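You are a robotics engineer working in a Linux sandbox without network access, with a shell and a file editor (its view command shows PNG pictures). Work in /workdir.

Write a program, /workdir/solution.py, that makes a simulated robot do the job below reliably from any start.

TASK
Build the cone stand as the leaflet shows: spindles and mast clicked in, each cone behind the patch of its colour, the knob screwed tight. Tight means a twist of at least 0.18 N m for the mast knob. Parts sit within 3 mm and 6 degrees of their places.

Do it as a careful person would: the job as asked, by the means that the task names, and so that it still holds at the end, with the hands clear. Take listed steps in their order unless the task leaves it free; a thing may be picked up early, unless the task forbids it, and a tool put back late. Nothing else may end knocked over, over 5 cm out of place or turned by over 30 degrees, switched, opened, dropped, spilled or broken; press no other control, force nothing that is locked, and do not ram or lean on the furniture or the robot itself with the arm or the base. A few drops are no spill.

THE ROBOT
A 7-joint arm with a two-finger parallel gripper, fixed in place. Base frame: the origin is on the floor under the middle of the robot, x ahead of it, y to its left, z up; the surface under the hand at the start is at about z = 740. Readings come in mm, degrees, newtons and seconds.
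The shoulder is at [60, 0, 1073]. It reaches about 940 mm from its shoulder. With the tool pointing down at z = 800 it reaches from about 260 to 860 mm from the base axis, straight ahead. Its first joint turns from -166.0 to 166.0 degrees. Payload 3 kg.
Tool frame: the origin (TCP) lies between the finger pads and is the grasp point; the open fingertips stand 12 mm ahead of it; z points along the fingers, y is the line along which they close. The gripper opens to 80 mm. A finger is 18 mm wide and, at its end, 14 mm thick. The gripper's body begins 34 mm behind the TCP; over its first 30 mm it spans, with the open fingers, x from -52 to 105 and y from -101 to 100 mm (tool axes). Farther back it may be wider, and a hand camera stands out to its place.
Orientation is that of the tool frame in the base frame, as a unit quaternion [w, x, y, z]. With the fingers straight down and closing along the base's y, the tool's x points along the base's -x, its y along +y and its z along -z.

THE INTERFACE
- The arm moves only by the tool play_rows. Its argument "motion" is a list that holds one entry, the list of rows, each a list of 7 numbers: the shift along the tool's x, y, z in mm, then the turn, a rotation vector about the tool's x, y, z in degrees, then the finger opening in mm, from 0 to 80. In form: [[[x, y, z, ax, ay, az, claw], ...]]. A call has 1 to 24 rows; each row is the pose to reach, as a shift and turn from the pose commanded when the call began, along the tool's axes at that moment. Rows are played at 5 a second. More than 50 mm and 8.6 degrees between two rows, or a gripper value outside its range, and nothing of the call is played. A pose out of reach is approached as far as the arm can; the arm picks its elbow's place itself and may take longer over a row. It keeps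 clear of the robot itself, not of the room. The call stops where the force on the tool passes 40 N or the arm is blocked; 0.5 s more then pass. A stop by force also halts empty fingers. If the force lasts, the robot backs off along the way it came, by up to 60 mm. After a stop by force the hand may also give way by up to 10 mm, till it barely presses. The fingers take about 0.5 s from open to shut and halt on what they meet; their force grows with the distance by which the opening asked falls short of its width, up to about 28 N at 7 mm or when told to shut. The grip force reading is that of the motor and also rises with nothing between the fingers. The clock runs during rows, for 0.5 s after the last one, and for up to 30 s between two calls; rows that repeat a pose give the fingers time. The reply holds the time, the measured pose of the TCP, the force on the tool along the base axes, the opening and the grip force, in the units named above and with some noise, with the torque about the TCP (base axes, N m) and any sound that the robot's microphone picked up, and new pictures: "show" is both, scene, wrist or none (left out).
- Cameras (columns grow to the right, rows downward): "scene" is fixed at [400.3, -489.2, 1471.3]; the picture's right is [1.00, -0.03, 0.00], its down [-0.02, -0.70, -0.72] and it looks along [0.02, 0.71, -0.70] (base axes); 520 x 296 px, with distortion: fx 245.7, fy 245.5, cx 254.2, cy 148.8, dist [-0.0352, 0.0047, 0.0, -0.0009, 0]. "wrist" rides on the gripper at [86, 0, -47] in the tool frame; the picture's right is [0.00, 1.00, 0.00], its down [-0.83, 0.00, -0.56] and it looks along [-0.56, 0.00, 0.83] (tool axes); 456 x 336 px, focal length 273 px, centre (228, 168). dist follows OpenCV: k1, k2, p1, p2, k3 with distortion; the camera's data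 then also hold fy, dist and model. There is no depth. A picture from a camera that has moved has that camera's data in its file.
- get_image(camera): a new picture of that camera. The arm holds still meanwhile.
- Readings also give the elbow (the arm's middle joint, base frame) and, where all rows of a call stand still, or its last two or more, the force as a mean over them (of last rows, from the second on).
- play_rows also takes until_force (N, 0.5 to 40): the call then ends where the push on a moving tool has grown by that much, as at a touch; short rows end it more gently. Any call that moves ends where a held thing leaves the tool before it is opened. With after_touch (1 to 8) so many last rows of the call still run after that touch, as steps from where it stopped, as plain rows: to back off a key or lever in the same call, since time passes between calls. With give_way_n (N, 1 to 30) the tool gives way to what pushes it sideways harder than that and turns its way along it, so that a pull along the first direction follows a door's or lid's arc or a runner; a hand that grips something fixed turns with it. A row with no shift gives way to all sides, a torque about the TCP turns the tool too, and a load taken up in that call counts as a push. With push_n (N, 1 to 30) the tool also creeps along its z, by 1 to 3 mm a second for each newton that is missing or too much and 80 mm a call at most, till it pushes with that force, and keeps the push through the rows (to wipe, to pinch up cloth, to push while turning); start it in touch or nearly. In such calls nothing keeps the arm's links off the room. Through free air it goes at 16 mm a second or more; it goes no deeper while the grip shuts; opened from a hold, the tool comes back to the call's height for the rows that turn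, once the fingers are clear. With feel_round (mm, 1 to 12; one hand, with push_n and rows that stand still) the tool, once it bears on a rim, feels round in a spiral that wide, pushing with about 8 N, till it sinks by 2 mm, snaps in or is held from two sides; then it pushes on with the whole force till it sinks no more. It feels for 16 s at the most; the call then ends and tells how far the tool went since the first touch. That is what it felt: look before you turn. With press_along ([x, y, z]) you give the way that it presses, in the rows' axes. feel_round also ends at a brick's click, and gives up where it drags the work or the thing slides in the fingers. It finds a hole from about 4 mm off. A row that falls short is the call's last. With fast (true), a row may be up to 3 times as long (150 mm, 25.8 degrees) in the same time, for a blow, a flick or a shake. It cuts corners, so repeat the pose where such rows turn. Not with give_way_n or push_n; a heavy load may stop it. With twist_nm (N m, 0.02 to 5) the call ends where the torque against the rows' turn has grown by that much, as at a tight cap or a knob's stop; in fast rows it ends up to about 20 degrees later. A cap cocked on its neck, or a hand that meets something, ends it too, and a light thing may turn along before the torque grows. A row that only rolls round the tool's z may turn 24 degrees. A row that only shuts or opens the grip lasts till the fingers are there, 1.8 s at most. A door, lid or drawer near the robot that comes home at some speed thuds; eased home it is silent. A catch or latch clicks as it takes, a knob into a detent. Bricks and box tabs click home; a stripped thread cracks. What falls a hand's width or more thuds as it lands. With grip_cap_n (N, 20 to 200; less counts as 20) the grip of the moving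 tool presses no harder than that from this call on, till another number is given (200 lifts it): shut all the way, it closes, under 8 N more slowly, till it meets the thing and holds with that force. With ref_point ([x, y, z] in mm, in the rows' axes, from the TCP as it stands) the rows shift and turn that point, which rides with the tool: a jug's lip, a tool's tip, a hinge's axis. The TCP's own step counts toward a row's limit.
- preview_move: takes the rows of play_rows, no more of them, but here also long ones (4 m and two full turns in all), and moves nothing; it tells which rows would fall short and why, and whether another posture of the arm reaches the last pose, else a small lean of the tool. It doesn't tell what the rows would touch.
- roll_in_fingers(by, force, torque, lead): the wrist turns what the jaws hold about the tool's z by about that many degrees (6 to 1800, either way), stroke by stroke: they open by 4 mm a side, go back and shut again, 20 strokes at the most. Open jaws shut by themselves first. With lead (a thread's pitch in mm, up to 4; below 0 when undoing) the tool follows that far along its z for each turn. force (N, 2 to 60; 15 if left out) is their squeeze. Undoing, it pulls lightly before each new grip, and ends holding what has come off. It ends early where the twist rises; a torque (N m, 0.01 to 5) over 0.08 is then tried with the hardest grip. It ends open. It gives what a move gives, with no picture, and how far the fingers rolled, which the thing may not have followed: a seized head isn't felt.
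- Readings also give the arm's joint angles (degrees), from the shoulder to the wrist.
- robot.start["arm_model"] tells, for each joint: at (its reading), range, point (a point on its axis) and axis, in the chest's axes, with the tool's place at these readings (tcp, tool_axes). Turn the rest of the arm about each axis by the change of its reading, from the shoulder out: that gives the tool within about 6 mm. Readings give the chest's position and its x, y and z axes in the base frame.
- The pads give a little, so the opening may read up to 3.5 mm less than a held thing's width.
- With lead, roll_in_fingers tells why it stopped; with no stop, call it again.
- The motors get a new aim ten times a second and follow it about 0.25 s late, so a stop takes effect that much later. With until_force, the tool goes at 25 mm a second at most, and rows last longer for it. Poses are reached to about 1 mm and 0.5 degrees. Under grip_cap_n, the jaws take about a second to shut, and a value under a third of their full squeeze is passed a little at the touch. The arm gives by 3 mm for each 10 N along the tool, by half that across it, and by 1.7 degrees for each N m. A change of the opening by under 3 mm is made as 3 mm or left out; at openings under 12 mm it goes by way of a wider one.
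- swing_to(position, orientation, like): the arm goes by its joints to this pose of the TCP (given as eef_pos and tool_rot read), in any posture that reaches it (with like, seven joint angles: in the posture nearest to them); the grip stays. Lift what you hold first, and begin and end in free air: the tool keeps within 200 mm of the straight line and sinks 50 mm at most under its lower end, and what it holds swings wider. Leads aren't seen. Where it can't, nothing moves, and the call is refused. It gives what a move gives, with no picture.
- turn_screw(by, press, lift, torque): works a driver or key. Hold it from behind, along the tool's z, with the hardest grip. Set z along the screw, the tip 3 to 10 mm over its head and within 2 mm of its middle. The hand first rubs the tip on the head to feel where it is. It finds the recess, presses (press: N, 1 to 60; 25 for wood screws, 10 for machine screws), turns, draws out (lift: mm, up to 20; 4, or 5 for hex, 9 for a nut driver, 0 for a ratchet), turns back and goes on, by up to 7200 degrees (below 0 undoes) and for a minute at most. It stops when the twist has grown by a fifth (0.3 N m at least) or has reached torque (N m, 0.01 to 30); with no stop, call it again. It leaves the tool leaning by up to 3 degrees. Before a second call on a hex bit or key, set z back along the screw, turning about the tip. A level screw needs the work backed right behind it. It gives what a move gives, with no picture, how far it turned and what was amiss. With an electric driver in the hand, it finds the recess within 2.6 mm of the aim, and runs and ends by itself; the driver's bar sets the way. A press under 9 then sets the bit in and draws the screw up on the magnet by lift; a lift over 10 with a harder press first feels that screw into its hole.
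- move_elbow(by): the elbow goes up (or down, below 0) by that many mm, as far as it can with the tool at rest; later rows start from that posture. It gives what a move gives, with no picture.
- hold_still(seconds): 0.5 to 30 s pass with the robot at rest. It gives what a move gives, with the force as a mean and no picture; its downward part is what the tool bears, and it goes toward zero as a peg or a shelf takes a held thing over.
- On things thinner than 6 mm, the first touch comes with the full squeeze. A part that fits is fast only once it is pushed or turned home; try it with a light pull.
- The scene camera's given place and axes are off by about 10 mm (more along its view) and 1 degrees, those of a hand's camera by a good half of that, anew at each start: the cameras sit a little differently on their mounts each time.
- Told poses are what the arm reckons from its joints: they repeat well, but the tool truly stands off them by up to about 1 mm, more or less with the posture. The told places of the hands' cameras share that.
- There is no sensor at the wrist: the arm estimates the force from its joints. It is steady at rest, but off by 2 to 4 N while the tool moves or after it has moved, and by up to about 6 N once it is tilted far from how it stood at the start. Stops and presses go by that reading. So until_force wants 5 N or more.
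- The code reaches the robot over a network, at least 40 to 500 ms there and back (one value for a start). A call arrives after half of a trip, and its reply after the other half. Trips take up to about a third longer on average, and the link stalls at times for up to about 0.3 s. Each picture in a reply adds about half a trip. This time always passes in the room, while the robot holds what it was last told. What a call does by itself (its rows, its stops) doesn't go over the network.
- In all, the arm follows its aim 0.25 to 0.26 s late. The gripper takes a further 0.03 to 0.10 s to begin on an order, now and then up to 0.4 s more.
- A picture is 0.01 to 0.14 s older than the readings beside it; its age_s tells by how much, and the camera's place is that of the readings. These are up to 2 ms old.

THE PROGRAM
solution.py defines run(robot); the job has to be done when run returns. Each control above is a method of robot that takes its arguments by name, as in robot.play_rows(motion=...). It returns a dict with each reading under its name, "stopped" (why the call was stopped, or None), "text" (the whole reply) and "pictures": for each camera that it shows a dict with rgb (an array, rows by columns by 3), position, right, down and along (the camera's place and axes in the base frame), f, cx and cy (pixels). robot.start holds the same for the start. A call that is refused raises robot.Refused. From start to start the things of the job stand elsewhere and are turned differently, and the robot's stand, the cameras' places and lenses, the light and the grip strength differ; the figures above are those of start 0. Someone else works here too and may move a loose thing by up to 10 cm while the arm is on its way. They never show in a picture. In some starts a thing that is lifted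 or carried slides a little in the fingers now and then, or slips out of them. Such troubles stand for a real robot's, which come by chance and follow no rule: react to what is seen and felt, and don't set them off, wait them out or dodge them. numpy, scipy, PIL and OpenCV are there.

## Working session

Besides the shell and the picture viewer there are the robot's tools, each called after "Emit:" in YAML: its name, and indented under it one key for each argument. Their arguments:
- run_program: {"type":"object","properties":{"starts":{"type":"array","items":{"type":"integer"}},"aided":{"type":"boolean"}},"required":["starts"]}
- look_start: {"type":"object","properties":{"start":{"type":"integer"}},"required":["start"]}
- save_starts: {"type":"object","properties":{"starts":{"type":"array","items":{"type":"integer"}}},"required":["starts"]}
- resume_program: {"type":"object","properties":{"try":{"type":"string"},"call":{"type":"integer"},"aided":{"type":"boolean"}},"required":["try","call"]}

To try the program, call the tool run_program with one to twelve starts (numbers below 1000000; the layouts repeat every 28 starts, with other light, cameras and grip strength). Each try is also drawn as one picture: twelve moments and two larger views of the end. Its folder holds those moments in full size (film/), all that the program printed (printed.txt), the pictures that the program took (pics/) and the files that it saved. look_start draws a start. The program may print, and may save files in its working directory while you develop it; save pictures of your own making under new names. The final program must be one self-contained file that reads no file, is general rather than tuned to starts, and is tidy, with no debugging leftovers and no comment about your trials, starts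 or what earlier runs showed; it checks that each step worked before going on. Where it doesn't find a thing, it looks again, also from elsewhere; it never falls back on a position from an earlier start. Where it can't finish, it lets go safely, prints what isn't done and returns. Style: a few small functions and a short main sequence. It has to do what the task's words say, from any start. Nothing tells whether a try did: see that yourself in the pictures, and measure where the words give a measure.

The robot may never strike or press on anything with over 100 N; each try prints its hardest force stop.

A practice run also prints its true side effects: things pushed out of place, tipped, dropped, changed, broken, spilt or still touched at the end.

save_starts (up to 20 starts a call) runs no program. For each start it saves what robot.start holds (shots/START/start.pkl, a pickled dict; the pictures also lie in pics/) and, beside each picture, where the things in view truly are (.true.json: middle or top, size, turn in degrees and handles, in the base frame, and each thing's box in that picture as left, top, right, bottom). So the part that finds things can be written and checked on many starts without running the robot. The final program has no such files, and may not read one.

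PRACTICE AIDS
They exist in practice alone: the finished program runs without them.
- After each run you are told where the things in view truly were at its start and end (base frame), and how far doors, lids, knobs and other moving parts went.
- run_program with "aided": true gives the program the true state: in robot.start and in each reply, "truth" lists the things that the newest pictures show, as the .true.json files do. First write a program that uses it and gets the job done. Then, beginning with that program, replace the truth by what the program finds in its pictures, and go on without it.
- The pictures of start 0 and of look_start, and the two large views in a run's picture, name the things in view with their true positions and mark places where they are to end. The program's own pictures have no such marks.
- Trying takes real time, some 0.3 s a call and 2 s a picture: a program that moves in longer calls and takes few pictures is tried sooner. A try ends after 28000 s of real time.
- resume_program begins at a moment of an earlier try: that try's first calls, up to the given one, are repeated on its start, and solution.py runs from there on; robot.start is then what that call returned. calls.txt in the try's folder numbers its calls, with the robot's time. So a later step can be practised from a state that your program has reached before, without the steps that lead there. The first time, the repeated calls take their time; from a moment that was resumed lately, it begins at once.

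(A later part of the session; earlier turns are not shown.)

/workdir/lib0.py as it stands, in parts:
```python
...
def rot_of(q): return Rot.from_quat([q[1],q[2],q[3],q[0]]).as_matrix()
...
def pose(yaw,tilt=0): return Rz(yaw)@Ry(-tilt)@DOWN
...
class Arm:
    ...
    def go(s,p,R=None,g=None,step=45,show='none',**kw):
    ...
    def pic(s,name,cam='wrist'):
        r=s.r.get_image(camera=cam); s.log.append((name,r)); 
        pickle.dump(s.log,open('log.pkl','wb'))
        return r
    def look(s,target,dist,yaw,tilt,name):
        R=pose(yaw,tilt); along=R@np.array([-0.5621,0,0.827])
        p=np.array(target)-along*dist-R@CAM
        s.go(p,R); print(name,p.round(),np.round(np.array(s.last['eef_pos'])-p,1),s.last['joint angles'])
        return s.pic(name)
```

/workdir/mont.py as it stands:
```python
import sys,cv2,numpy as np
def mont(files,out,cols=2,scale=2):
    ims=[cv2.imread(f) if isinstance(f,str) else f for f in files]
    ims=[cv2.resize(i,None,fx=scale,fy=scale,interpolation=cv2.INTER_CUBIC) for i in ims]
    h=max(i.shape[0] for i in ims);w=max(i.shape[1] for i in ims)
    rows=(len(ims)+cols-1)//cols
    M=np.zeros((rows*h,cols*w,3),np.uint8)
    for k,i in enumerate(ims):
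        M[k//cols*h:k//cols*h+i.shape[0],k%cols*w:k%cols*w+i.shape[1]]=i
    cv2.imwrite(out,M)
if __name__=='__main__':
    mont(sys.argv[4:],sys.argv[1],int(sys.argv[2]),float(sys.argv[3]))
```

View /workdir/v/a.png

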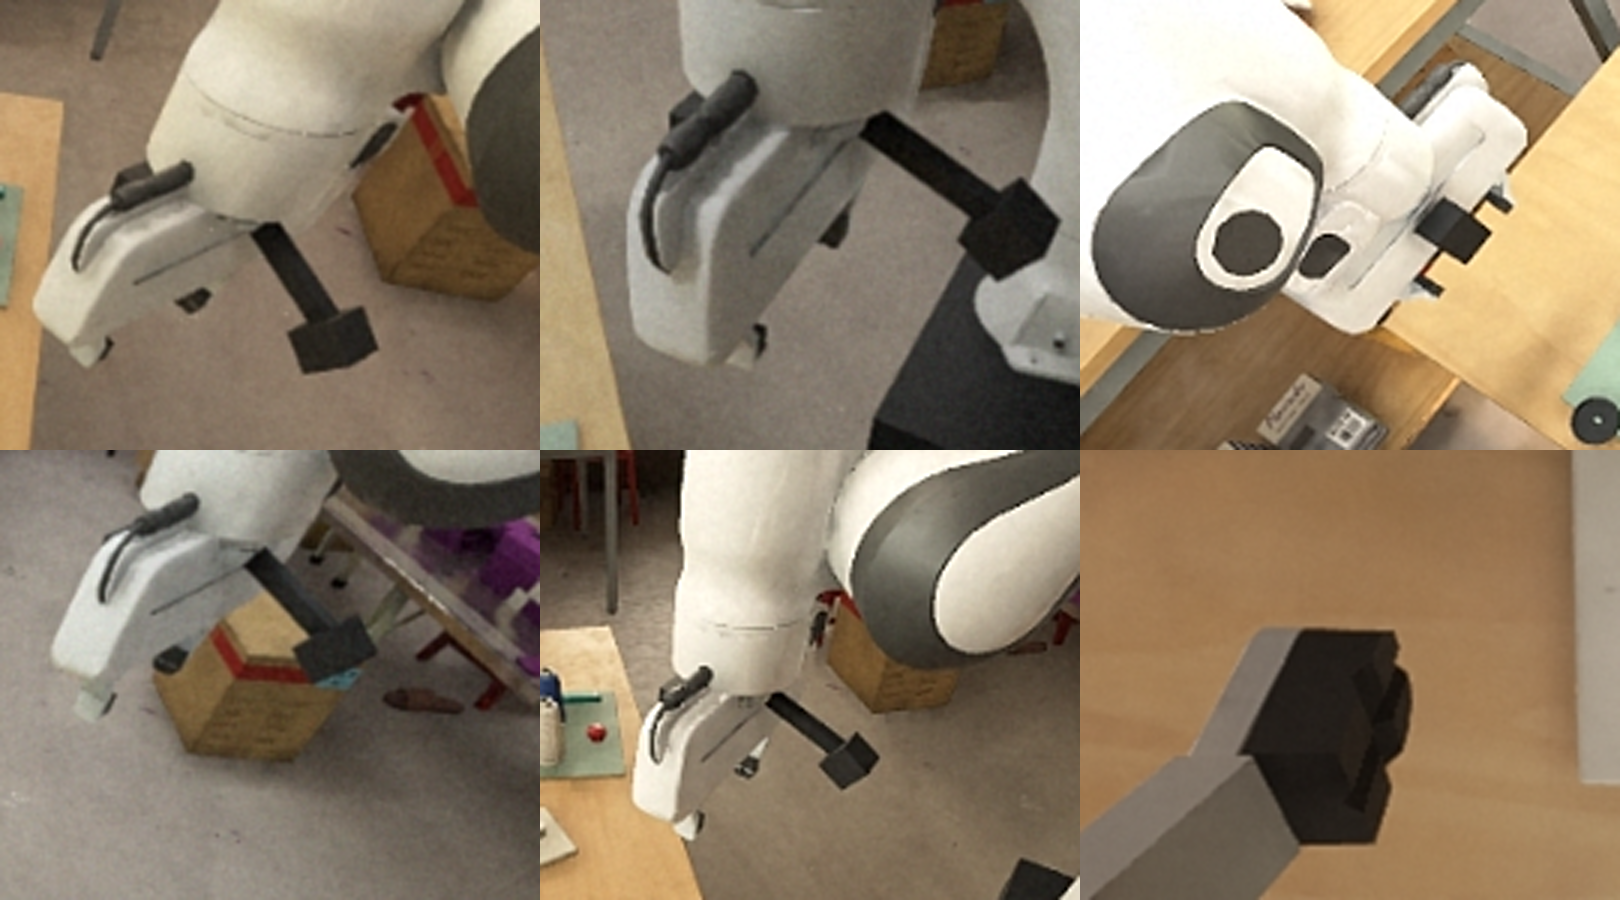

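```bash
cd /workdir; cat lib0.py > solution.py; cat >> solution.py <<'E'
def run(robot):
    np.set_printoptions(precision=2,suppress=True,linewidth=200)
    a=Arm(robot)
    def err(tag):
        l=a.last
        print(tag,np.array(l['eef_pos'])-a.p,Rot.from_matrix(rot_of(l['tool_rot'])@a.R.T).as_rotvec(degrees=True),l['wrist_force'],l['t'])
    B=[607,258,765]
    a.go([520,220,1000],pose(25,0)); err('go')
    for k in range(3):
        a.last=robot.hold_still(seconds=0.5); err('hold')
    print(a.last['text'])
    for d in ([.3,0,0],[.3,0,0],[.3,0,0],[-.5,0,0],[-.5,0,0],[0,.5,0],[0,.5,0],[0,-1,0],[0,0,1],[0,0,-1],[5,0,0],[-5,0,0]):
        a.go(a.p+d); err(str(d))
    k=0
    for yaw,tilt,dist in [(62,-25,280),(62,0,240),(0,-10,250),(-60,-10,250),(-60,-25,300),(20,-20,200),(110,-10,250),(150,-10,250),(200,0,250),(200,-30,280),(152,-34,220),(100,-20,300),(62,-10,180)]:
        a.look(B,dist,yaw,tilt,f'base{k}'); k+=1; err('  ')
    a.go([520,300,1000],pose(40,0))
    for yaw,tilt,dist in [(45,0,200),(45,-20,220),(100,-5,220),(0,-5,220)]:
        a.look([450,560,790],dist,yaw,tilt,f'spin{k}'); k+=1
    for yaw,tilt,dist in [(45,0,200),(45,-30,220),(120,-5,200),(-20,-5,200)]:
        a.look([320,500,760],dist,yaw,tilt,f'dish{k}'); k+=1
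    a.go([550,250,1050],pose(20,0))
    for yaw,tilt,dist in [(0,0,330),(-40,-10,330),(50,-10,330),(100,-10,330)]:
        a.look([740,60,790],dist,yaw,tilt,f'cone{k}'); k+=1
    a.go([600,0,1050],pose(20,0))
    a.look([826,176,900],200,40,20,'mast1')
    a.go([600,0,1050],pose(20,0))
    a.look([826,176,900],220,0,30,'mast2')
    a.go([600,0,1050],pose(20,0))
    a.look([659,-5,758],170,60,0,'knob1')
    a.go([600,-50,1000],pose(45,0))
    a.look([827,0,754],220,45,0,'bar1')
    a.go([700,-50,1000],pose(90,0))
    a.look([827,0,754],260,110,0,'bar2')
    print(a.last['text'])
E
```

```text
(no output)
```

Emit:
run_program:
  starts: [1]
  aided: true

```text
start 1: the program ran to its end; ended at 101 s after 83 calls; force stops 0; side effects: none; picture: runs/005_start1/film.png
truly, at the start (base frame, mm): cone stand base middle [607.0, 258.0, 760.0], turned -118.0 degrees; cone dish middle [211.0, 527.0, 750.0], turned 40.0 degrees; cone holder middle [412.0, 550.0, 765.0], turned -139.0 degrees; overlock cone middle [743.0, 153.0, 798.0], turned -43.0 degrees; cone dish middle [255.0, 357.0, 752.0], turned 101.0 degrees; cone holder middle [360.0, 535.0, 765.0], turned -132.0 degrees; overlock cone middle [675.0, 80.0, 798.0], turned -43.0 degrees; cone dish middle [299.0, 504.0, 752.0], turned -45.0 degrees; cone holder middle [242.0, 463.0, 765.0], turned -150.0 degrees; overlock cone middle [809.0, 92.0, 798.0], turned -43.0 degrees; cone dish middle [382.0, 350.0, 750.0], turned 45.0 degrees; cone holder middle [467.0, 488.0, 765.0], turned -7.0 degrees; overlock cone middle [756.0, 30.0, 798.0], turned 82.0 degrees; thread guide bar middle [827.0, 0.0, 754.0], turned 47.0 degrees; square mast middle [826.0, 176.0, 840.0], turned -43.0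 degrees; mast knob middle [659.0, -5.0, 758.0], turned -43.0 degrees
truly, at the end (base frame, mm): cone stand base middle [607.0, 258.0, 760.0], turned -118.0 degrees; cone dish middle [211.0, 527.0, 750.0], turned 40.0 degrees; cone holder middle [412.0, 550.0, 765.0], turned -139.0 degrees; overlock cone middle [743.0, 153.0, 798.0], turned -43.0 degrees; cone dish middle [255.0, 357.0, 752.0], turned 101.0 degrees; cone holder middle [360.0, 535.0, 765.0], turned -132.0 degrees; overlock cone middle [675.0, 80.0, 798.0], turned -43.0 degrees; cone dish middle [299.0, 504.0, 752.0], turned -45.0 degrees; cone holder middle [242.0, 463.0, 765.0], turned -150.0 degrees; overlock cone middle [809.0, 92.0, 798.0], turned -43.0 degrees; cone dish middle [382.0, 350.0, 750.0], turned 45.0 degrees; cone holder middle [467.0, 488.0, 765.0], turned -7.0 degrees; overlock cone middle [756.0, 30.0, 798.0], turned 82.0 degrees; thread guide bar middle [827.0, 0.0, 754.0], turned 47.0 degrees; square mast middle [826.0, 176.0, 840.0], turned -43.0 degrees; mast knob middle [659.0, -5.0, 758.0], turned -43.0 degrees
 [1.2, 1.0, -0.5] 35.6
base9 [578. 248. 961.] [-0.5  0.4  0.3] [4.0, 7.6, 17.4, 138.9, -33.1, 4.5, -147.2]
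   [-0.48  0.42  0.27] [ 0.08 -0.01  0.17] [0.2, 0.8, -1.8] 37.5
base10 [568. 279. 898.] [-0.  -0.3 -0.1] [29.1, 17.2, 3.3, 126.8, -62.2, 34.2, -67.0]
   [-0.04 -0.27 -0.13] [ 0.21  0.14 -0.27] [1.1, 0.2, -0.1] 39.8
base11 [609. 249. 982.] [-0.2  0.1  0.7] [24.5, 18.2, 5.3, 107.1, -22.8, 63.6, -58.5]
   [-0.24  0.13  0.67] [ 0.22 -0.02  0.06] [1.4, 0.4, -2.2] 42.1
base12 [608. 260. 868.] [-0.1  0.3  0.3] [25.3, 29.3, 1.4, 107.4, -7.9, 51.8, -29.9]
   [-0.09  0.28  0.25] [ 0.16  0.12 -0.19] [1.3, 0.9, -0.3] 44.0
spin13 [431. 541. 908.] [-0.8  0.2  0.3] [45.1, 29.8, 11.6, 102.2, -7.5, 48.9, 15.0]
spin14 [458. 568. 930.] [ 0.2 -0.   0.1] [47.0, 49.4, 11.6, 62.8, -5.0, 88.1, 12.0]
spin15 [454. 535. 928.] [-0.2 -0.3  0.1] [37.6, 32.2, 19.7, 95.7, -16.5, 58.4, -36.3]
spin16 [424. 560. 928.] [ 0.4 -0.2  0.3] [49.9, 31.1, 7.2, 95.7, 0.5, 56.2, 56.1]
dish17 [301. 481. 878.] [ 0.1 -0.5 -0.1] [50.1, 16.0, 12.9, 129.8, -6.2, 34.7, 22.5]
dish18 [345. 525. 896.] [-0.7 -0.2  0.5] [48.5, 38.4, 13.6, 87.8, -0.4, 83.5, 16.5]
dish19 [328. 486. 880.] [-0.  -0.4  0.3] [38.2, 20.2, 23.9, 123.7, -18.6, 41.9, -44.8]
dish20 [305. 505. 880.] [ 0.  -0.1  0.3] [54.8, 18.9, 8.5, 124.4, 3.6, 37.6, 80.0]
cone21 [ 641.   60. 1016.] [ 0.7 -0.6  0.1] [18.4, 9.6, -13.1, 114.9, 2.8, 55.8, 3.9]
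cone22 [ 695.   98. 1030.] [0.4 0.2 0.3] [22.1, 23.7, -18.2, 92.1, 14.8, 73.2, 39.6]
cone23 [ 702.   15. 1030.] [ 0.4 -0.1  0.5] [11.6, 22.8, -9.8, 92.6, -3.5, 71.8, -46.5]
cone24 [ 750.    2. 1030.] [ 0.5 -1.1  0.3] [5.2, 26.5, -3.4, 88.3, -9.2, 64.2, -94.3]
mast1 [ 776.  134. 1002.] [ 0.1  0.3 -0. ] [11.6, 27.3, -2.8, 95.9, 17.1, 40.8, -42.1]
mast2 [726. 176. 998.] [ 0.7 -1.5  0.7] [25.8, 19.1, -11.8, 115.3, -13.1, 17.4, 26.8]
knob1 [654. -13. 852.] [ 0.1 -0.5 -0.1] [5.1, 26.3, -6.4, 117.8, 4.6, 35.9, -64.5]
bar1 [800. -27. 889.] [-0.2 -0.5  0.3] [2.9, 46.2, -6.9, 76.5, 6.0, 57.7, -50.2]
bar2 [848. -57. 922.] [ 0.4 -0.1  0.4] [-4.8, 57.6, 1.3, 50.8, -1.2, 71.5, -113.5]
t: 100.3
eef_pos: [848.0, -56.6, 922.4]
tool_rot: [0.0, 0.818, -0.575, 0.001]
wrist_force: [0.7, 2.0, -0.7]
ft_torque: [-0.17, 0.13, -0.26]
finger_gap: 79.9
grip_force: 0.1
joint angles: [-4.8, 57.6, 1.3, 50.8, -1.2, 71.5, -113.5]
elbow: [370.2, -24.1, 1172.1]
joints allow a turn about the tool's z of: [240.0, -100.0]
chest position: [-0.0, 0.0, 1072.9]
chest axes: [[1.0, -0.0001, -0.0001], [0.0001, 1.0, 0.0], [0.0001, 0.0, 1.0]]
```

```bash
cd /workdir; head -52 runs/005_start1/printed.txt | cut -c1-150 | grep -v -e chest -e elbow; cd runs/005_start1; python3 - <<'E'
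import pickle,sys,cv2
sys.path.insert(0,'/workdir')
from mont import mont
L=pickle.load(open('log.pkl','rb'))
ims=[r['pictures']['wrist']['rgb'][:,:,::-1] for n,r in L]
mont(ims[:12],'/workdir/v/a.png',4,1)
mont(ims[13:29],'/workdir/v/b.png',4,1)
print(L[0][1]['pictures']['wrist']|{'rgb':0})
print(L[0][1].keys())
E
```

```text
go [ 0.6 -0.1 -0.8] [-0.16  0.2   0.07] [-0.3, 0.9, -1.3] 1.4
hold [-0.1  0.1 -0.6] [-0.25  0.06 -0.04] [-0.1, 1.0, -1.2] 2.5
hold [ 0.   0.1 -0.6] [-0.25  0.06 -0.04] [-0.1, 0.9, -1.2] 3.7
hold [-0.1  0.1 -0.6] [-0.25  0.06 -0.04] [-0.1, 0.9, -1.2] 4.8
t: 4.8
eef_pos: [519.9, 220.1, 999.4]
tool_rot: [-0.001, -0.216, 0.976, -0.002]
wrist_force: [-0.1, 0.9, -1.2]
mean force: [-0.11, 0.93, -1.19]
ft_torque: [-0.33, -0.13, -0.25]
finger_gap: 79.9
grip_force: 0.0
joint angles: [28.4, -1.3, -2.7, 131.4, -0.3, 50.0, 0.9]
[0.3, 0, 0] [-0.4  0.1 -0.6] [-0.25  0.06 -0.04] [-0.1, 0.9, -1.2] 5.7
[0.3, 0, 0] [0.6 0.  0.4] [-0.25  0.06 -0.18] [0.0, 0.4, -1.2] 6.5
[0.3, 0, 0] [0.3 0.1 0.4] [-0.25  0.06 -0.04] [-0.1, 0.5, -1.2] 7.4
[-0.5, 0, 0] [0.7 0.1 0.4] [-0.25  0.06 -0.04] [-0.1, 0.5, -1.1] 8.3
[-0.5, 0, 0] [0.1 0.2 0.6] [-0.25  0.06 -0.04] [-0.1, 1.0, -1.0] 9.1
[0, 0.5, 0] [ 0.2 -0.3  0.6] [-0.25  0.06 -0.04] [0.0, 1.1, -1.0] 10.0
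[0, 0.5, 0] [0.2 0.2 0.3] [-0.25  0.06 -0.04] [-0.1, 1.3, -1.2] 10.8
[0, -1, 0] [0.2 0.  0.4] [-0.14  0.09 -0.18] [0.3, 1.2, -1.3] 11.7
[0, 0, 1] [0.2 0.1 0.4] [-0.25  0.06 -0.04] [0.4, 1.0, -1.1] 12.6
[0, 0, -1] [ 0.   0.2 -0.1] [-0.25  0.06 -0.04] [0.6, 0.4, -1.4] 13.4
[5, 0, 0] [ 0.6 -0.2  0.3] [-0.14  0.09 -0.18] [0.1, 0.1, -1.3] 14.3
[-5, 0, 0] [0.1 0.1 0.1] [-0.25  0.06 -0.04] [1.2, 0.0, -1.0] 15.1
base0 [613. 270. 962.] [-0.2 -0.4 -0. ] [30.0, 30.7, 0.0, 89.1, -13.0, 82.0, -27.7]
   [-0.24 -0.44 -0.04] [ 0.02  0.07 -0.01] [1.0, 1.8, -1.5] 17.0
base1 [584. 215. 916.] [-0.2 -0.3 -0.2] [20.2, 15.1, 2.1, 123.5, -0.9, 41.4, -39.2]
   [-0.24 -0.32 -0.18] [-0.04 -0.16  0.1 ] [2.0, -0.1, -0.2] 18.7
base2 [581. 258. 932.] [-0.2  0.3 -0.4] [27.8, 20.0, -2.7, 111.5, 6.1, 58.0, 21.8]
   [-0.24  0.3  -0.39] [-0.24  0.21 -0.09] [0.0, 0.2, -1.4] 21.2
base3 [594. 280. 932.] [-0.2  0.6  0.5] [32.9, 19.6, -7.6, 113.8, 16.9, 48.7, 74.4]
   [-0.22  0.62  0.51] [ 0.17 -0.02 -0.14] [1.3, 0.8, -1.0] 23.6
base4 [612. 249. 982.] [-0.1 -0.1 -0.1] [23.5, 18.3, -6.0, 107.9, 29.8, 62.9, 61.6]
   [-0.05 -0.05 -0.08] [ 0.07 -0.11  0.12] [0.7, 2.3, -0.9] 25.1
base5 [622. 263. 885.] [ 0.3 -0.5  0.3] [25.8, 36.3, -1.5, 91.3, 2.7, 72.4, 3.0]
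   [ 0.28 -0.46  0.3 ] [0.15 0.02 0.08] [-0.1, 1.7, 1.0] 28.2
base6 [616. 234. 932.] [-0.2 -0.   0. ] [16.7, 19.6, 8.7, 114.0, -17.6, 48.6, -73.3]
   [-0.18 -0.01  0.01] [-0.18 -0.23  0.21] [0.7, 1.6, -1.0] 31.4
base7 [629. 245. 932.] [ 0.5 -0.2  0.6] [10.5, 20.1, 14.7, 115.4, -20.1, 40.7, -111.4]
   [ 0.52 -0.22  0.61] [ 0.14 -0.13  0.13] [1.3, 0.3, -0.6] 33.3
base8 [658. 277. 925.] [-0.1  0.5  0.1] [3.3, 30.8, 24.6, 100.7, -15.8, 52.1, -165.5]
   [-0.14  0.45  0.15] [-0.13  0.09  0.04] [1.2, 1.0, -0.5] 35.6
base9 [578. 248. 961.] [-0.5  0.4  0.3] [4.0, 7.6, 17.4, 138.9, -33.1, 4.5, -147.2]
   [-0.48  0.42  0.27] [ 0.08 -0.01  0.17] [0.2, 0.8, -1.8] 37.5
base10 [568. 279. 898.] [-0.  -0.3 -0.1] [29.1, 17.2, 3.3, 126.8, -62.2, 34.2, -67.0]
   [-0.04 -0.27 -0.13] [ 0.21  0.14 -0.27] [1.1, 0.2, -0.1] 39.8
base11 [609. 249. 982.] [-0.2  0.1  0.7] [24.5, 18.2, 5.3, 107.1, -22.8, 63.6, -58.5]
   [-0.24  0.13  0.67] [ 0.22 -0.02  0.06] [1.4, 0.4, -2.2] 42.1
{'position': array([ 585.9,  218.8, 1041.5]), 'right': array([-0.8835,  0.4686,  0.0031]), 'down': array([0.463 , 0.8718, 0.1599]), 'along': array([ 0.0722,  0.1427, -0.9872]), 'f': 273.3, 'cx': 228.0, 'cy': 168.0, 'age_s': 0.038, 'rgb': 0}
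dict_keys(['stopped', 'text', 'taken', 'truth', 'pictures'])
```

View /workdir/v/a.png

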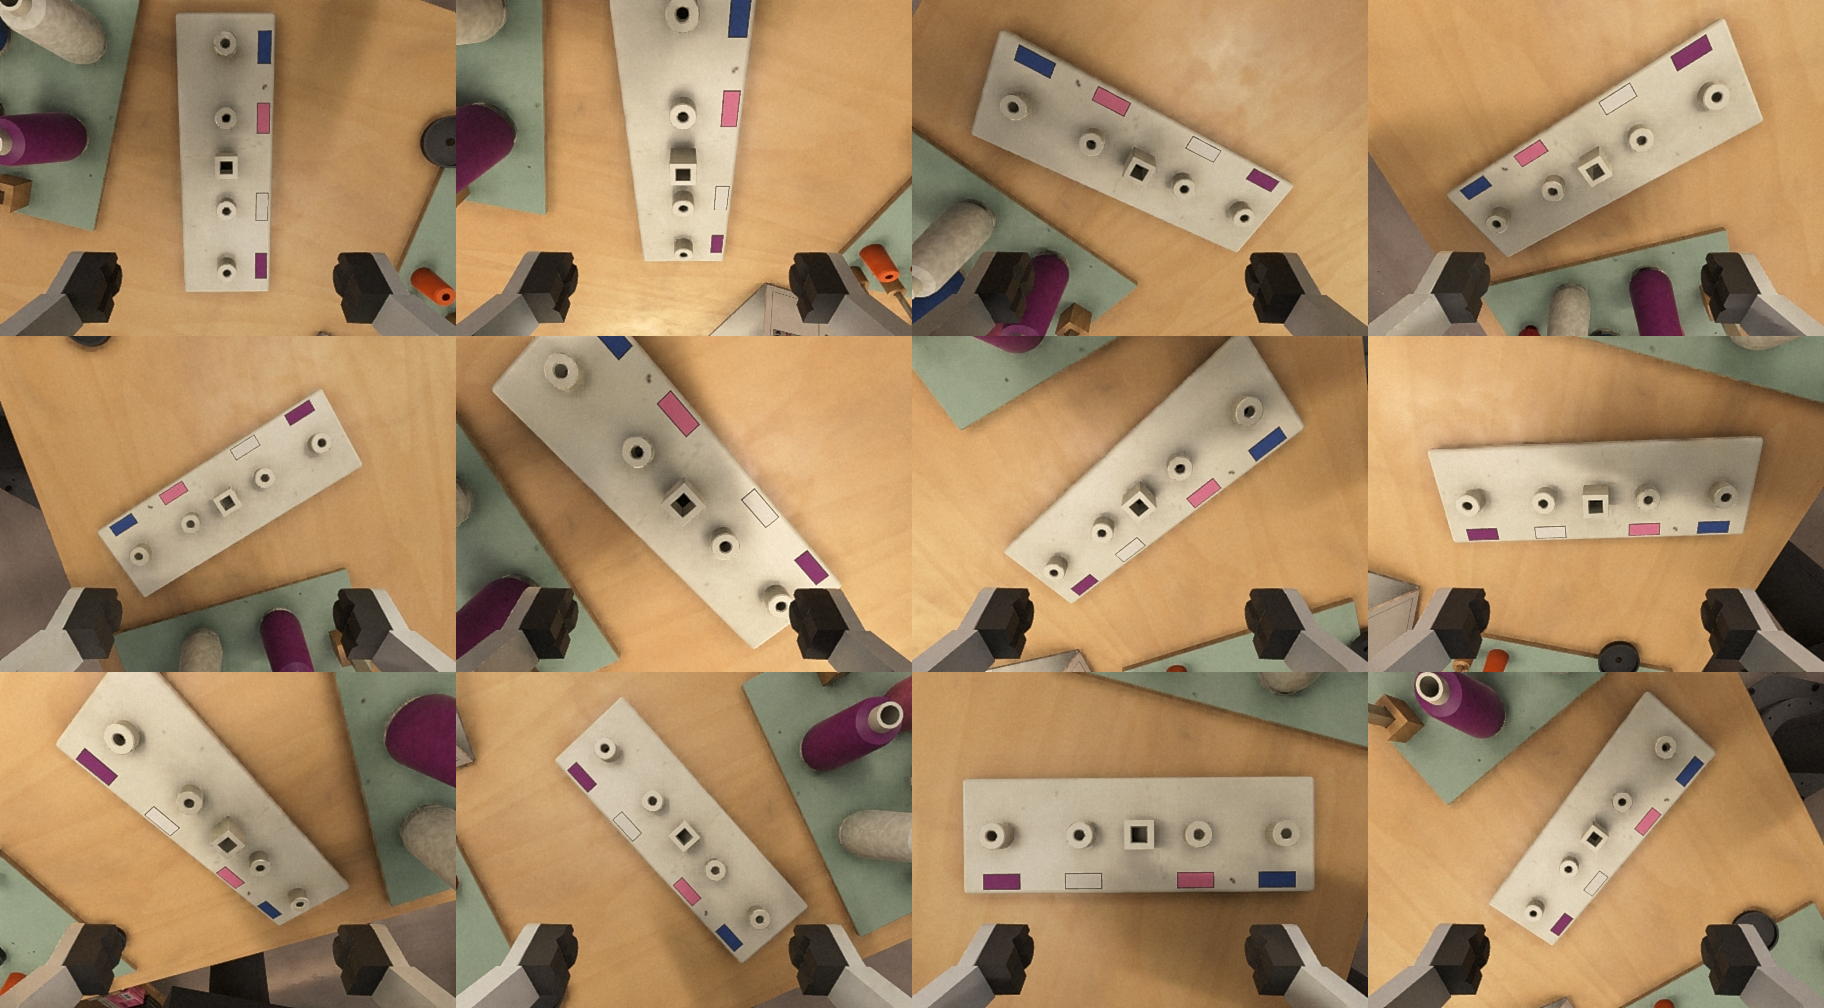

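View /workdir/v/b.png

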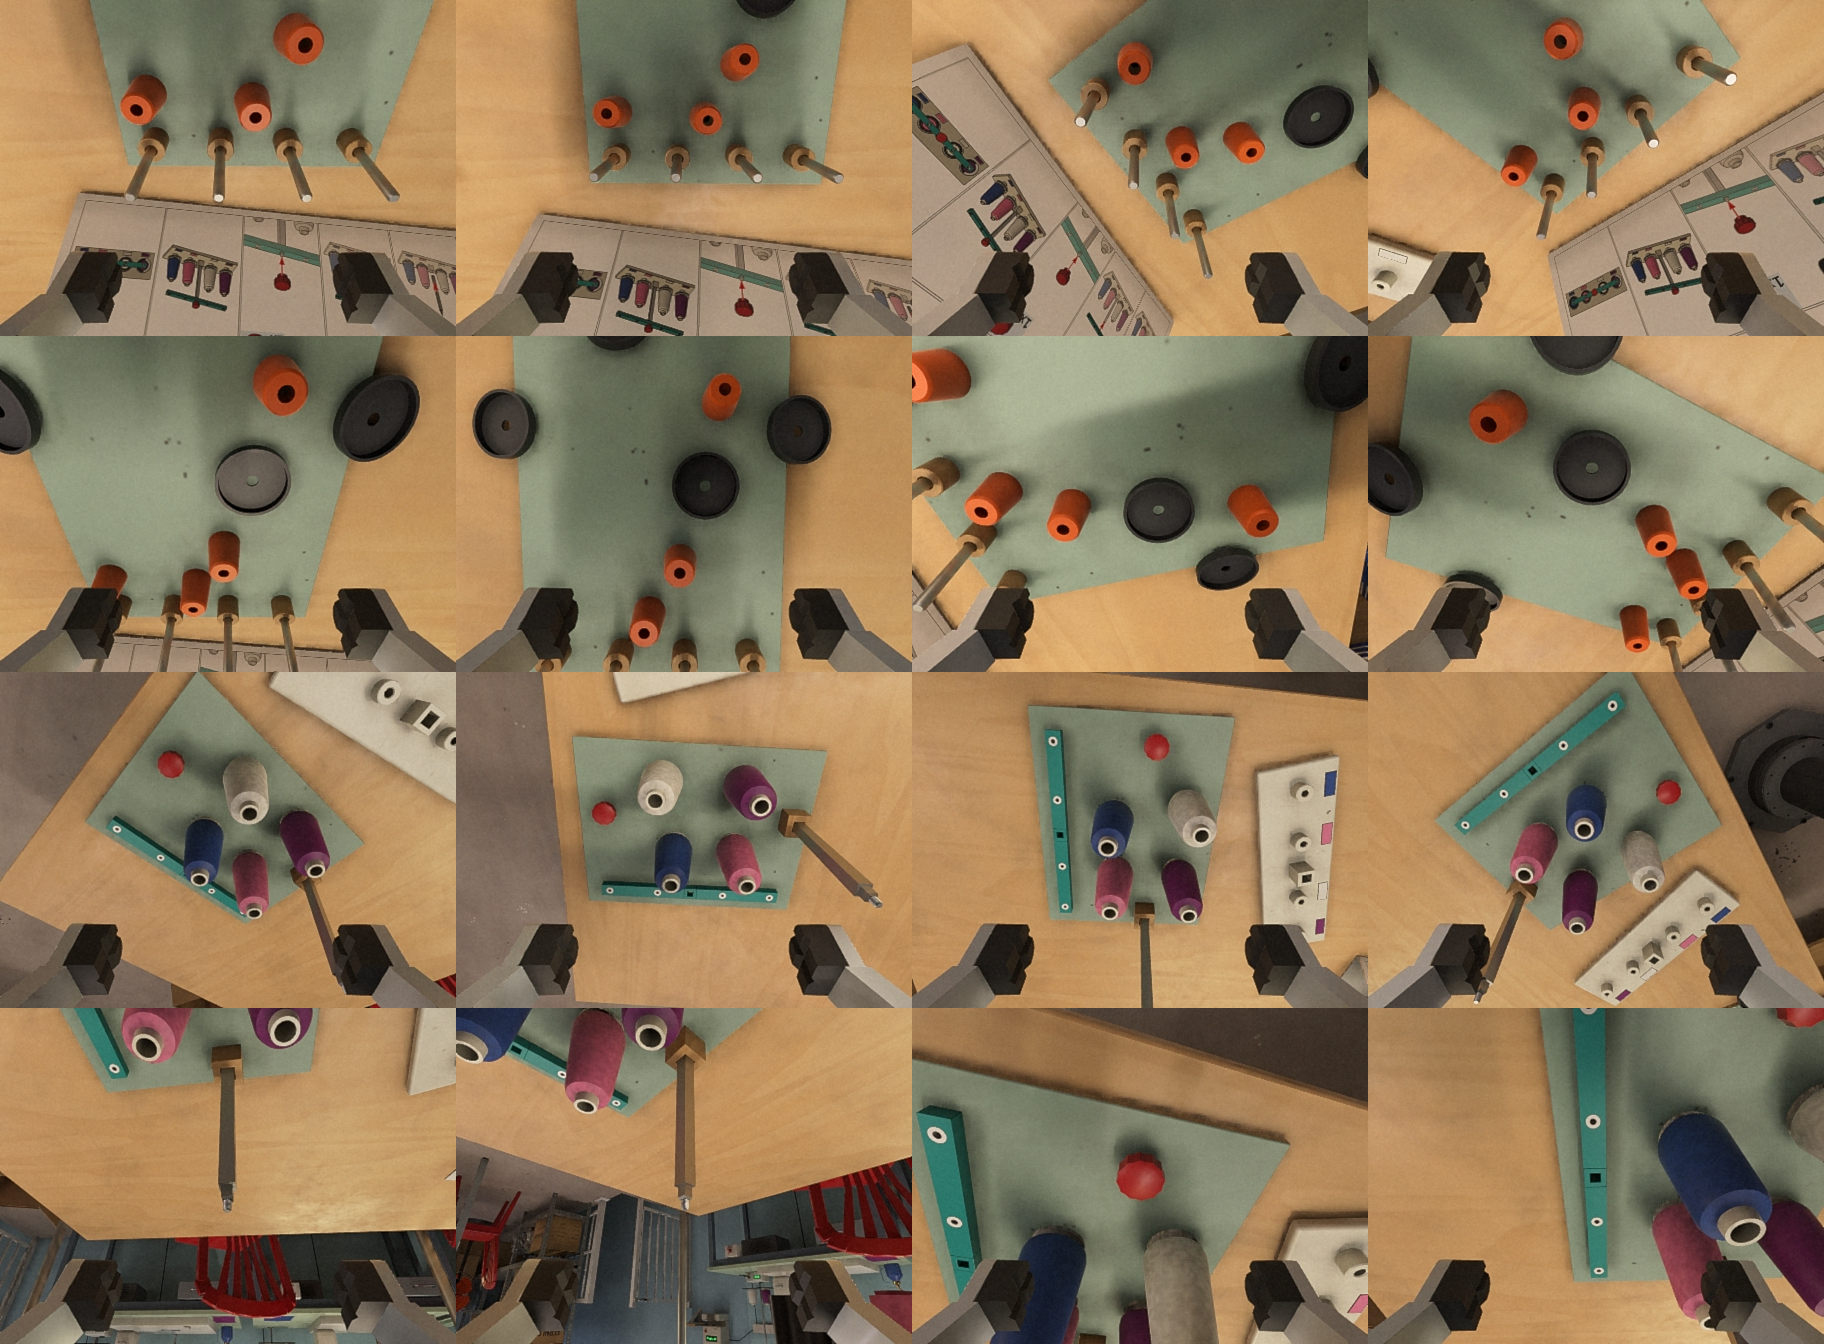

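```bash
cd /workdir
cat > meas.py <<'E'
import numpy as np,cv2,pickle
from scipy.spatial.transform import Rotation as Rot
from scipy.optimize import least_squares
np.set_printoptions(precision=2,suppress=True,linewidth=200)
class V:
    cal=np.zeros(7)
    def __init__(s,pic):
        s.rgb=pic['rgb']; s.img=s.rgb.astype(np.float32)
        s.R0=Rot.from_matrix(np.array([pic['right'],pic['down'],pic['along']]).T).as_matrix(); s.p0=np.array(pic['position']); s.f=pic['f']; s.c=np.array([pic['cx']-.5,pic['cy']-.5])
    def cam(s,cal=None):
        cal=V.cal if cal is None else cal
        return s.p0+s.R0@cal[:3], s.R0@Rot.from_rotvec(cal[3:6],degrees=True).as_matrix(), s.f+cal[6]
    def proj(s,P,cal=None):
        p,R,f=s.cam(cal); Q=(P-p)@R
        return Q[...,:2]/Q[...,2:]*f+s.c
    def ray(s,uv):
        p,R,f=s.cam(); return p,R@np.array([*((np.array(uv)-s.c)/f),1])
    def hit(s,uv,z):
        p,d=s.ray(uv); return p+d*(z-p[2])/d[2]
def tri(pairs):
    A=0;b=0
    for v,uv in pairs:
        p,d=v.ray(uv); d/=np.linalg.norm(d); M=np.eye(3)-np.outer(d,d); A=A+M;b=b+M@p
    return np.linalg.solve(A,b)
def circle(c,r,n=24):
    a=np.arange(n)*2*np.pi/n
    return np.array(c)+r*np.c_[np.cos(a),np.sin(a),0*a], np.c_[-np.sin(a),np.cos(a),0*a]
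def line(a,b,n):
    a=np.array(a,float);b=np.array(b,float);t=np.linspace(.15,.85,n)[:,None]
    return a+(b-a)*t,np.tile((b-a)/np.linalg.norm(b-a),(n,1))
def rect(c,w,h,n=5):
    c=np.array(c,float);C=[c+[x*w/2,y*h/2,0] for x,y in((-1,-1),(1,-1),(1,1),(-1,1))]
    L=[line(C[i],C[(i+1)%4],n) for i in range(4)]
    return np.vstack([l[0] for l in L]),np.vstack([l[1] for l in L])
def search(v,P,T,R):
    u=v.proj(P);t=v.proj(P+T*.1)-u;t/=np.linalg.norm(t,axis=1)[:,None];n=np.c_[t[:,1],-t[:,0]]
    s=np.arange(-R-1,R+1.01,.25)
    G=(u[:,None]+n[:,None]*s[None,:,None]).astype(np.float32)
    pr=cv2.remap(v.img,G[...,0],G[...,1],cv2.INTER_CUBIC)
    g=np.linalg.norm(pr[:,4:]-pr[:,:-4],axis=2); s=s[2:-2]
    k=np.argmax((g*np.exp(-.5*(s/R)**2))[:,1:-1],1)+1;i=np.arange(len(k))
    w=np.where(abs(s[None]-s[k][:,None])<=1,np.maximum(g-.5*g[i,k][:,None],0),0)
    off=(w*s).sum(1)/(w.sum(1)+1e-9)
    ok=(u[:,0]>5)&(u[:,0]<450)&(u[:,1]>5)&(u[:,1]<330)&(g[i,k]>8)&~((u[:,1]>240)&((u[:,0]<150)|(u[:,0]>325)))
    return u+n*off[:,None],n,ok
def fit(views,model,x0,Rs=(6,4,3,2,2),cal=False):
    x=np.r_[x0,V.cal] if cal else np.array(x0,float); n0=len(x0)
    for R in Rs:
        obs=[search(v,*model(x[:n0],v),R) for v in views]
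        def res(x):
            return np.concatenate([(((v.proj(model(x[:n0],v)[0],x[n0:] if cal else None)-u)*n).sum(1))[ok] for v,(u,n,ok) in zip(views,obs)]+[(x[:n0]-x0)*.01]+([x[-1:]*cal] if cal else []))
        r=least_squares(res,x,loss='cauchy',f_scale=max(.4,R/5)); x=r.x
        if cal: V.cal=x[n0:]
    print('rms',np.median(abs(r.fun)),len(r.fun))
    return x[:n0]
def draw(v,P,sc=3):
    im=cv2.resize(v.rgb[:,:,::-1],None,fx=sc,fy=sc,interpolation=cv2.INTER_CUBIC)
    for u in v.proj(P): cv2.circle(im,tuple(int(round(a)) for a in (u+.5)*sc-.5),1,(0,255,0),-1)
    return im
def place(parts,x,y,yaw):
    R=Rot.from_euler('z',yaw,degrees=True).as_matrix()
    return np.vstack([p[0] for p in parts])@R.T+[x,y,0],np.vstack([p[1] for p in parts])@R.T
E
cat > m1.py <<'E'
from meas import *
from mont import mont
L=pickle.load(open('runs/005_start1/log.pkl','rb'))
W={n:V(r['pictures']['wrist']) for n,r in L}
views=[W[f'base{k}'] for k in range(13)]
# dark blobs near expected
obs=[]
R=Rot.from_euler('z',-118,degrees=True).as_matrix()
X=[-122,-47,0,47,122]
for v in views:
    g=cv2.GaussianBlur(v.img.mean(2),(0,0),1.5)
    for j,x in enumerate(X):
        u=v.proj(R@[x,0,780 if x==0 else 768]+[607,258,0]).round().astype(int)
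        if 15<u[0]<440 and 15<u[1]<(240 if not 150<u[0]<320 else 320):
            p=g[u[1]-13:u[1]+14,u[0]-13:u[0]+14]; k=np.unravel_index(p.argmin(),p.shape)
            if p.min()<.6*np.median(p): obs.append((v,j,u+[k[1]-13,k[0]-13]))
def res(x): return np.concatenate([v.proj(x[6+3*j:9+3*j],np.r_[x[:6],0])-u for v,j,u in obs])
r=least_squares(res,np.r_[np.zeros(6),np.concatenate([R@[x,0,768]+[607,258,0] for x in X])],loss='soft_l1')
print(r.x[:6],np.median(abs(r.fun))); print((r.x[6:].reshape(5,3)-[607,258,0])@R)
V.cal=np.r_[r.x[:6],0]
def model(x,v):
    cx,cy,yaw,a,b,zb,rh,rb,zs,wh,ws,zp,py,pw,ph,L,Wd=x
    P=[]
    for s in(-b,-a,a,b):
        P+=[circle([s,0,zb],rh,12),circle([s,0,zb],rb,16),rect([s,py,zp],pw,ph)]
    P+=[rect([0,0,zs],wh,wh,3),rect([0,0,zs],ws,ws),rect([0,0,zp],L,Wd,12)]
    return place(P,cx,cy,yaw)
x=fit(views,model,[607,258,-118,47,122,768,4.5,11,780,13,23,752,-40,32,14,304,100],cal=1e-3)
print(dict(zip('cx,cy,yaw,a,b,zb,rh,rb,zs,wh,ws,zp,py,pw,ph,L,Wd'.split(','),x.round(2).tolist())),V.cal)
x=fit(views,model,x,(2,2),cal=100)
print(dict(zip('cx,cy,yaw,a,b,zb,rh,rb,zs,wh,ws,zp,py,pw,ph,L,Wd'.split(','),x.round(2).tolist())),V.cal)
np.save('cal1.npy',V.cal)
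for v in views:
    y=fit([v],lambda q,v:model(np.r_[q,x[3:]],v),x[:3],(2,2)); print(y-x[:3])
mont([draw(v,model(x,v)[0],2) for v in (views[5],views[12])],'v/a.png',2,1)
E
python3 m1.py | grep -v ^rms
```

```text
[ 1.46  3.13 -7.31  0.14 -0.17 -0.79] 0.4193747386180604
[[-120.59   -1.72  768.81]
 [ -49.43   -0.74  769.04]
 [  -1.49    0.4   775.15]
 [  48.39    1.18  767.19]
 [ 118.81    2.71  769.19]]
{'cx': 607.56, 'cy': 258.35, 'yaw': -117.39, 'a': 48.07, 'b': 118.2, 'zb': 770.17, 'rh': 4.27, 'rb': 10.51, 'zs': 780.73, 'wh': 12.61, 'ws': 22.43, 'zp': 754.93, 'py': -39.2, 'pw': 31.95, 'ph': 13.87, 'L': 300.86, 'Wd': 97.65} [-0.43  2.08 -4.12 -0.17  0.2  -0.24  0.41]
{'cx': 607.56, 'cy': 258.35, 'yaw': -117.39, 'a': 48.14, 'b': 118.37, 'zb': 770.2, 'rh': 4.28, 'rb': 10.53, 'zs': 780.76, 'wh': 12.63, 'ws': 22.46, 'zp': 754.95, 'py': -39.26, 'pw': 31.99, 'ph': 13.89, 'L': 301.31, 'Wd': 97.8} [-0.43  2.11 -4.14 -0.17  0.2  -0.24  0.  ]
[-0.14  0.06  0.  ]
[0.02 0.1  0.02]
[-0.03  0.01  0.03]
[-0.36 -0.    0.02]
[-0.1   0.05 -0.02]
[ 0.2  -0.04 -0.05]
[ 0.09  0.02 -0.01]
[ 0.12 -0.21 -0.03]
[ 0.14 -0.36 -0.02]
[-0.09  0.06  0.  ]
[ 0.11 -0.02  0.03]
[-0.2   0.22  0.01]
[ 0.    0.03 -0.  ]
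```

View /workdir/v/a.png

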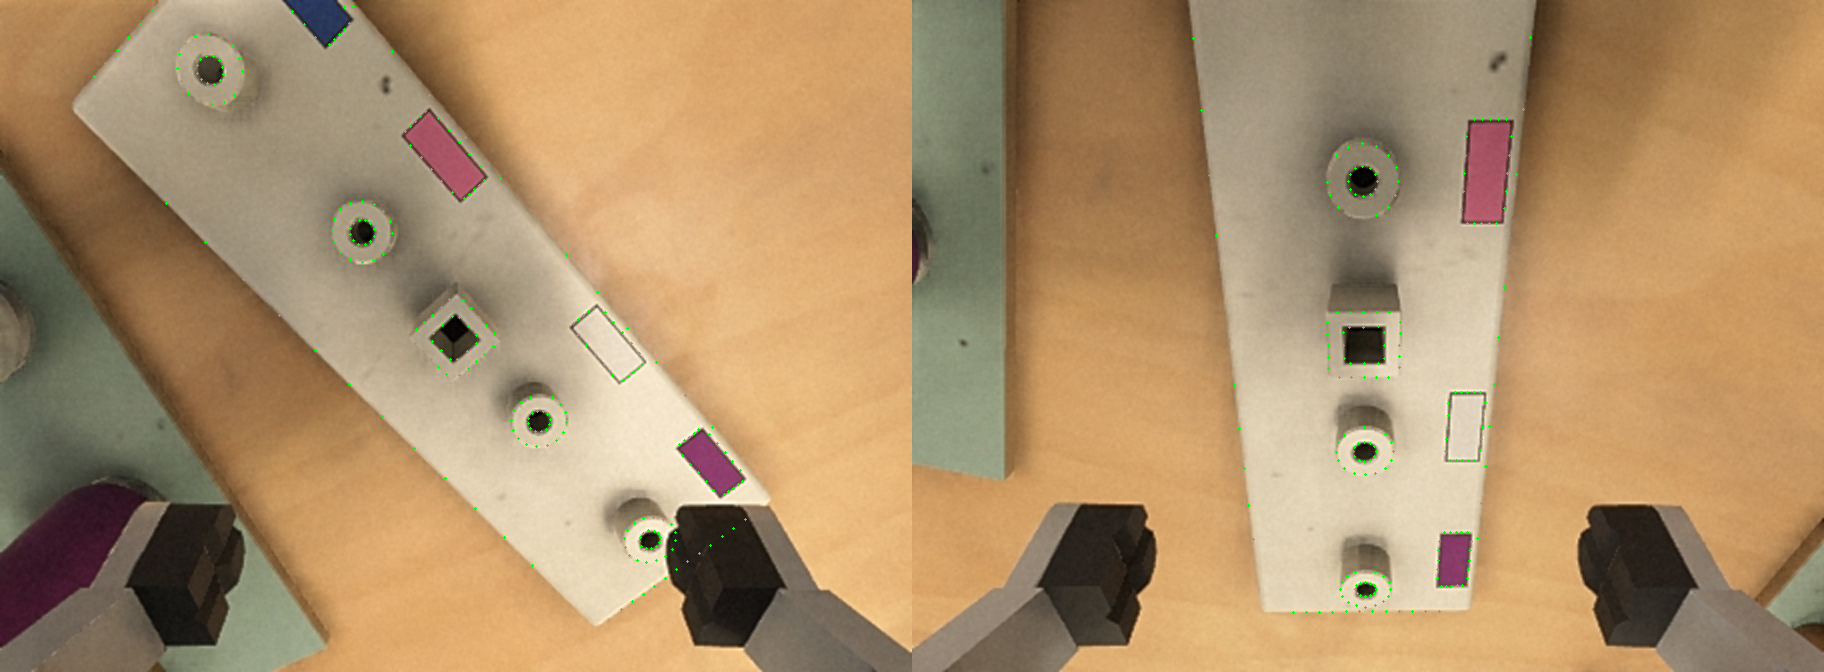

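```bash
cd /workdir
cat > m2.py <<'E'
from meas import *
from mont import mont
L=pickle.load(open('runs/005_start1/log.pkl','rb'))
W={n:V(r['pictures']['wrist']) for n,r in L}
V.cal=np.load('cal1.npy')
def crop(n,P,h=40,sc=5):
    v=W[n];u=v.proj(np.array(P,float)).round().astype(int)
    im=cv2.copyMakeBorder(v.rgb[:,:,::-1],h,h,h,h,0)
    print(n,u-h)
    return cv2.resize(im[u[1]:u[1]+2*h,u[0]:u[0]+2*h],(400,400),interpolation=cv2.INTER_CUBIC)
mont([crop('mast1',[826,176,915],25),crop('mast2',[826,176,915],25),crop('cone22',[826,176,915],25),crop('mast1',[826,176,765],25),
crop('knob1',[659,-5,760]),crop('bar1',[827,0,760],25),crop('bar1',[756,30,810],80),crop('dish17',[299,504,752],45),
crop('spin13',[440,565,790],45),crop('spin15',[440,565,790],60),crop('dish19',[360,535,765],35),crop('dish17',[211,527,750],55)],'v/a.png',4,1)
E
python3 m2.py >/dev/null
```

```text
(no output)
```

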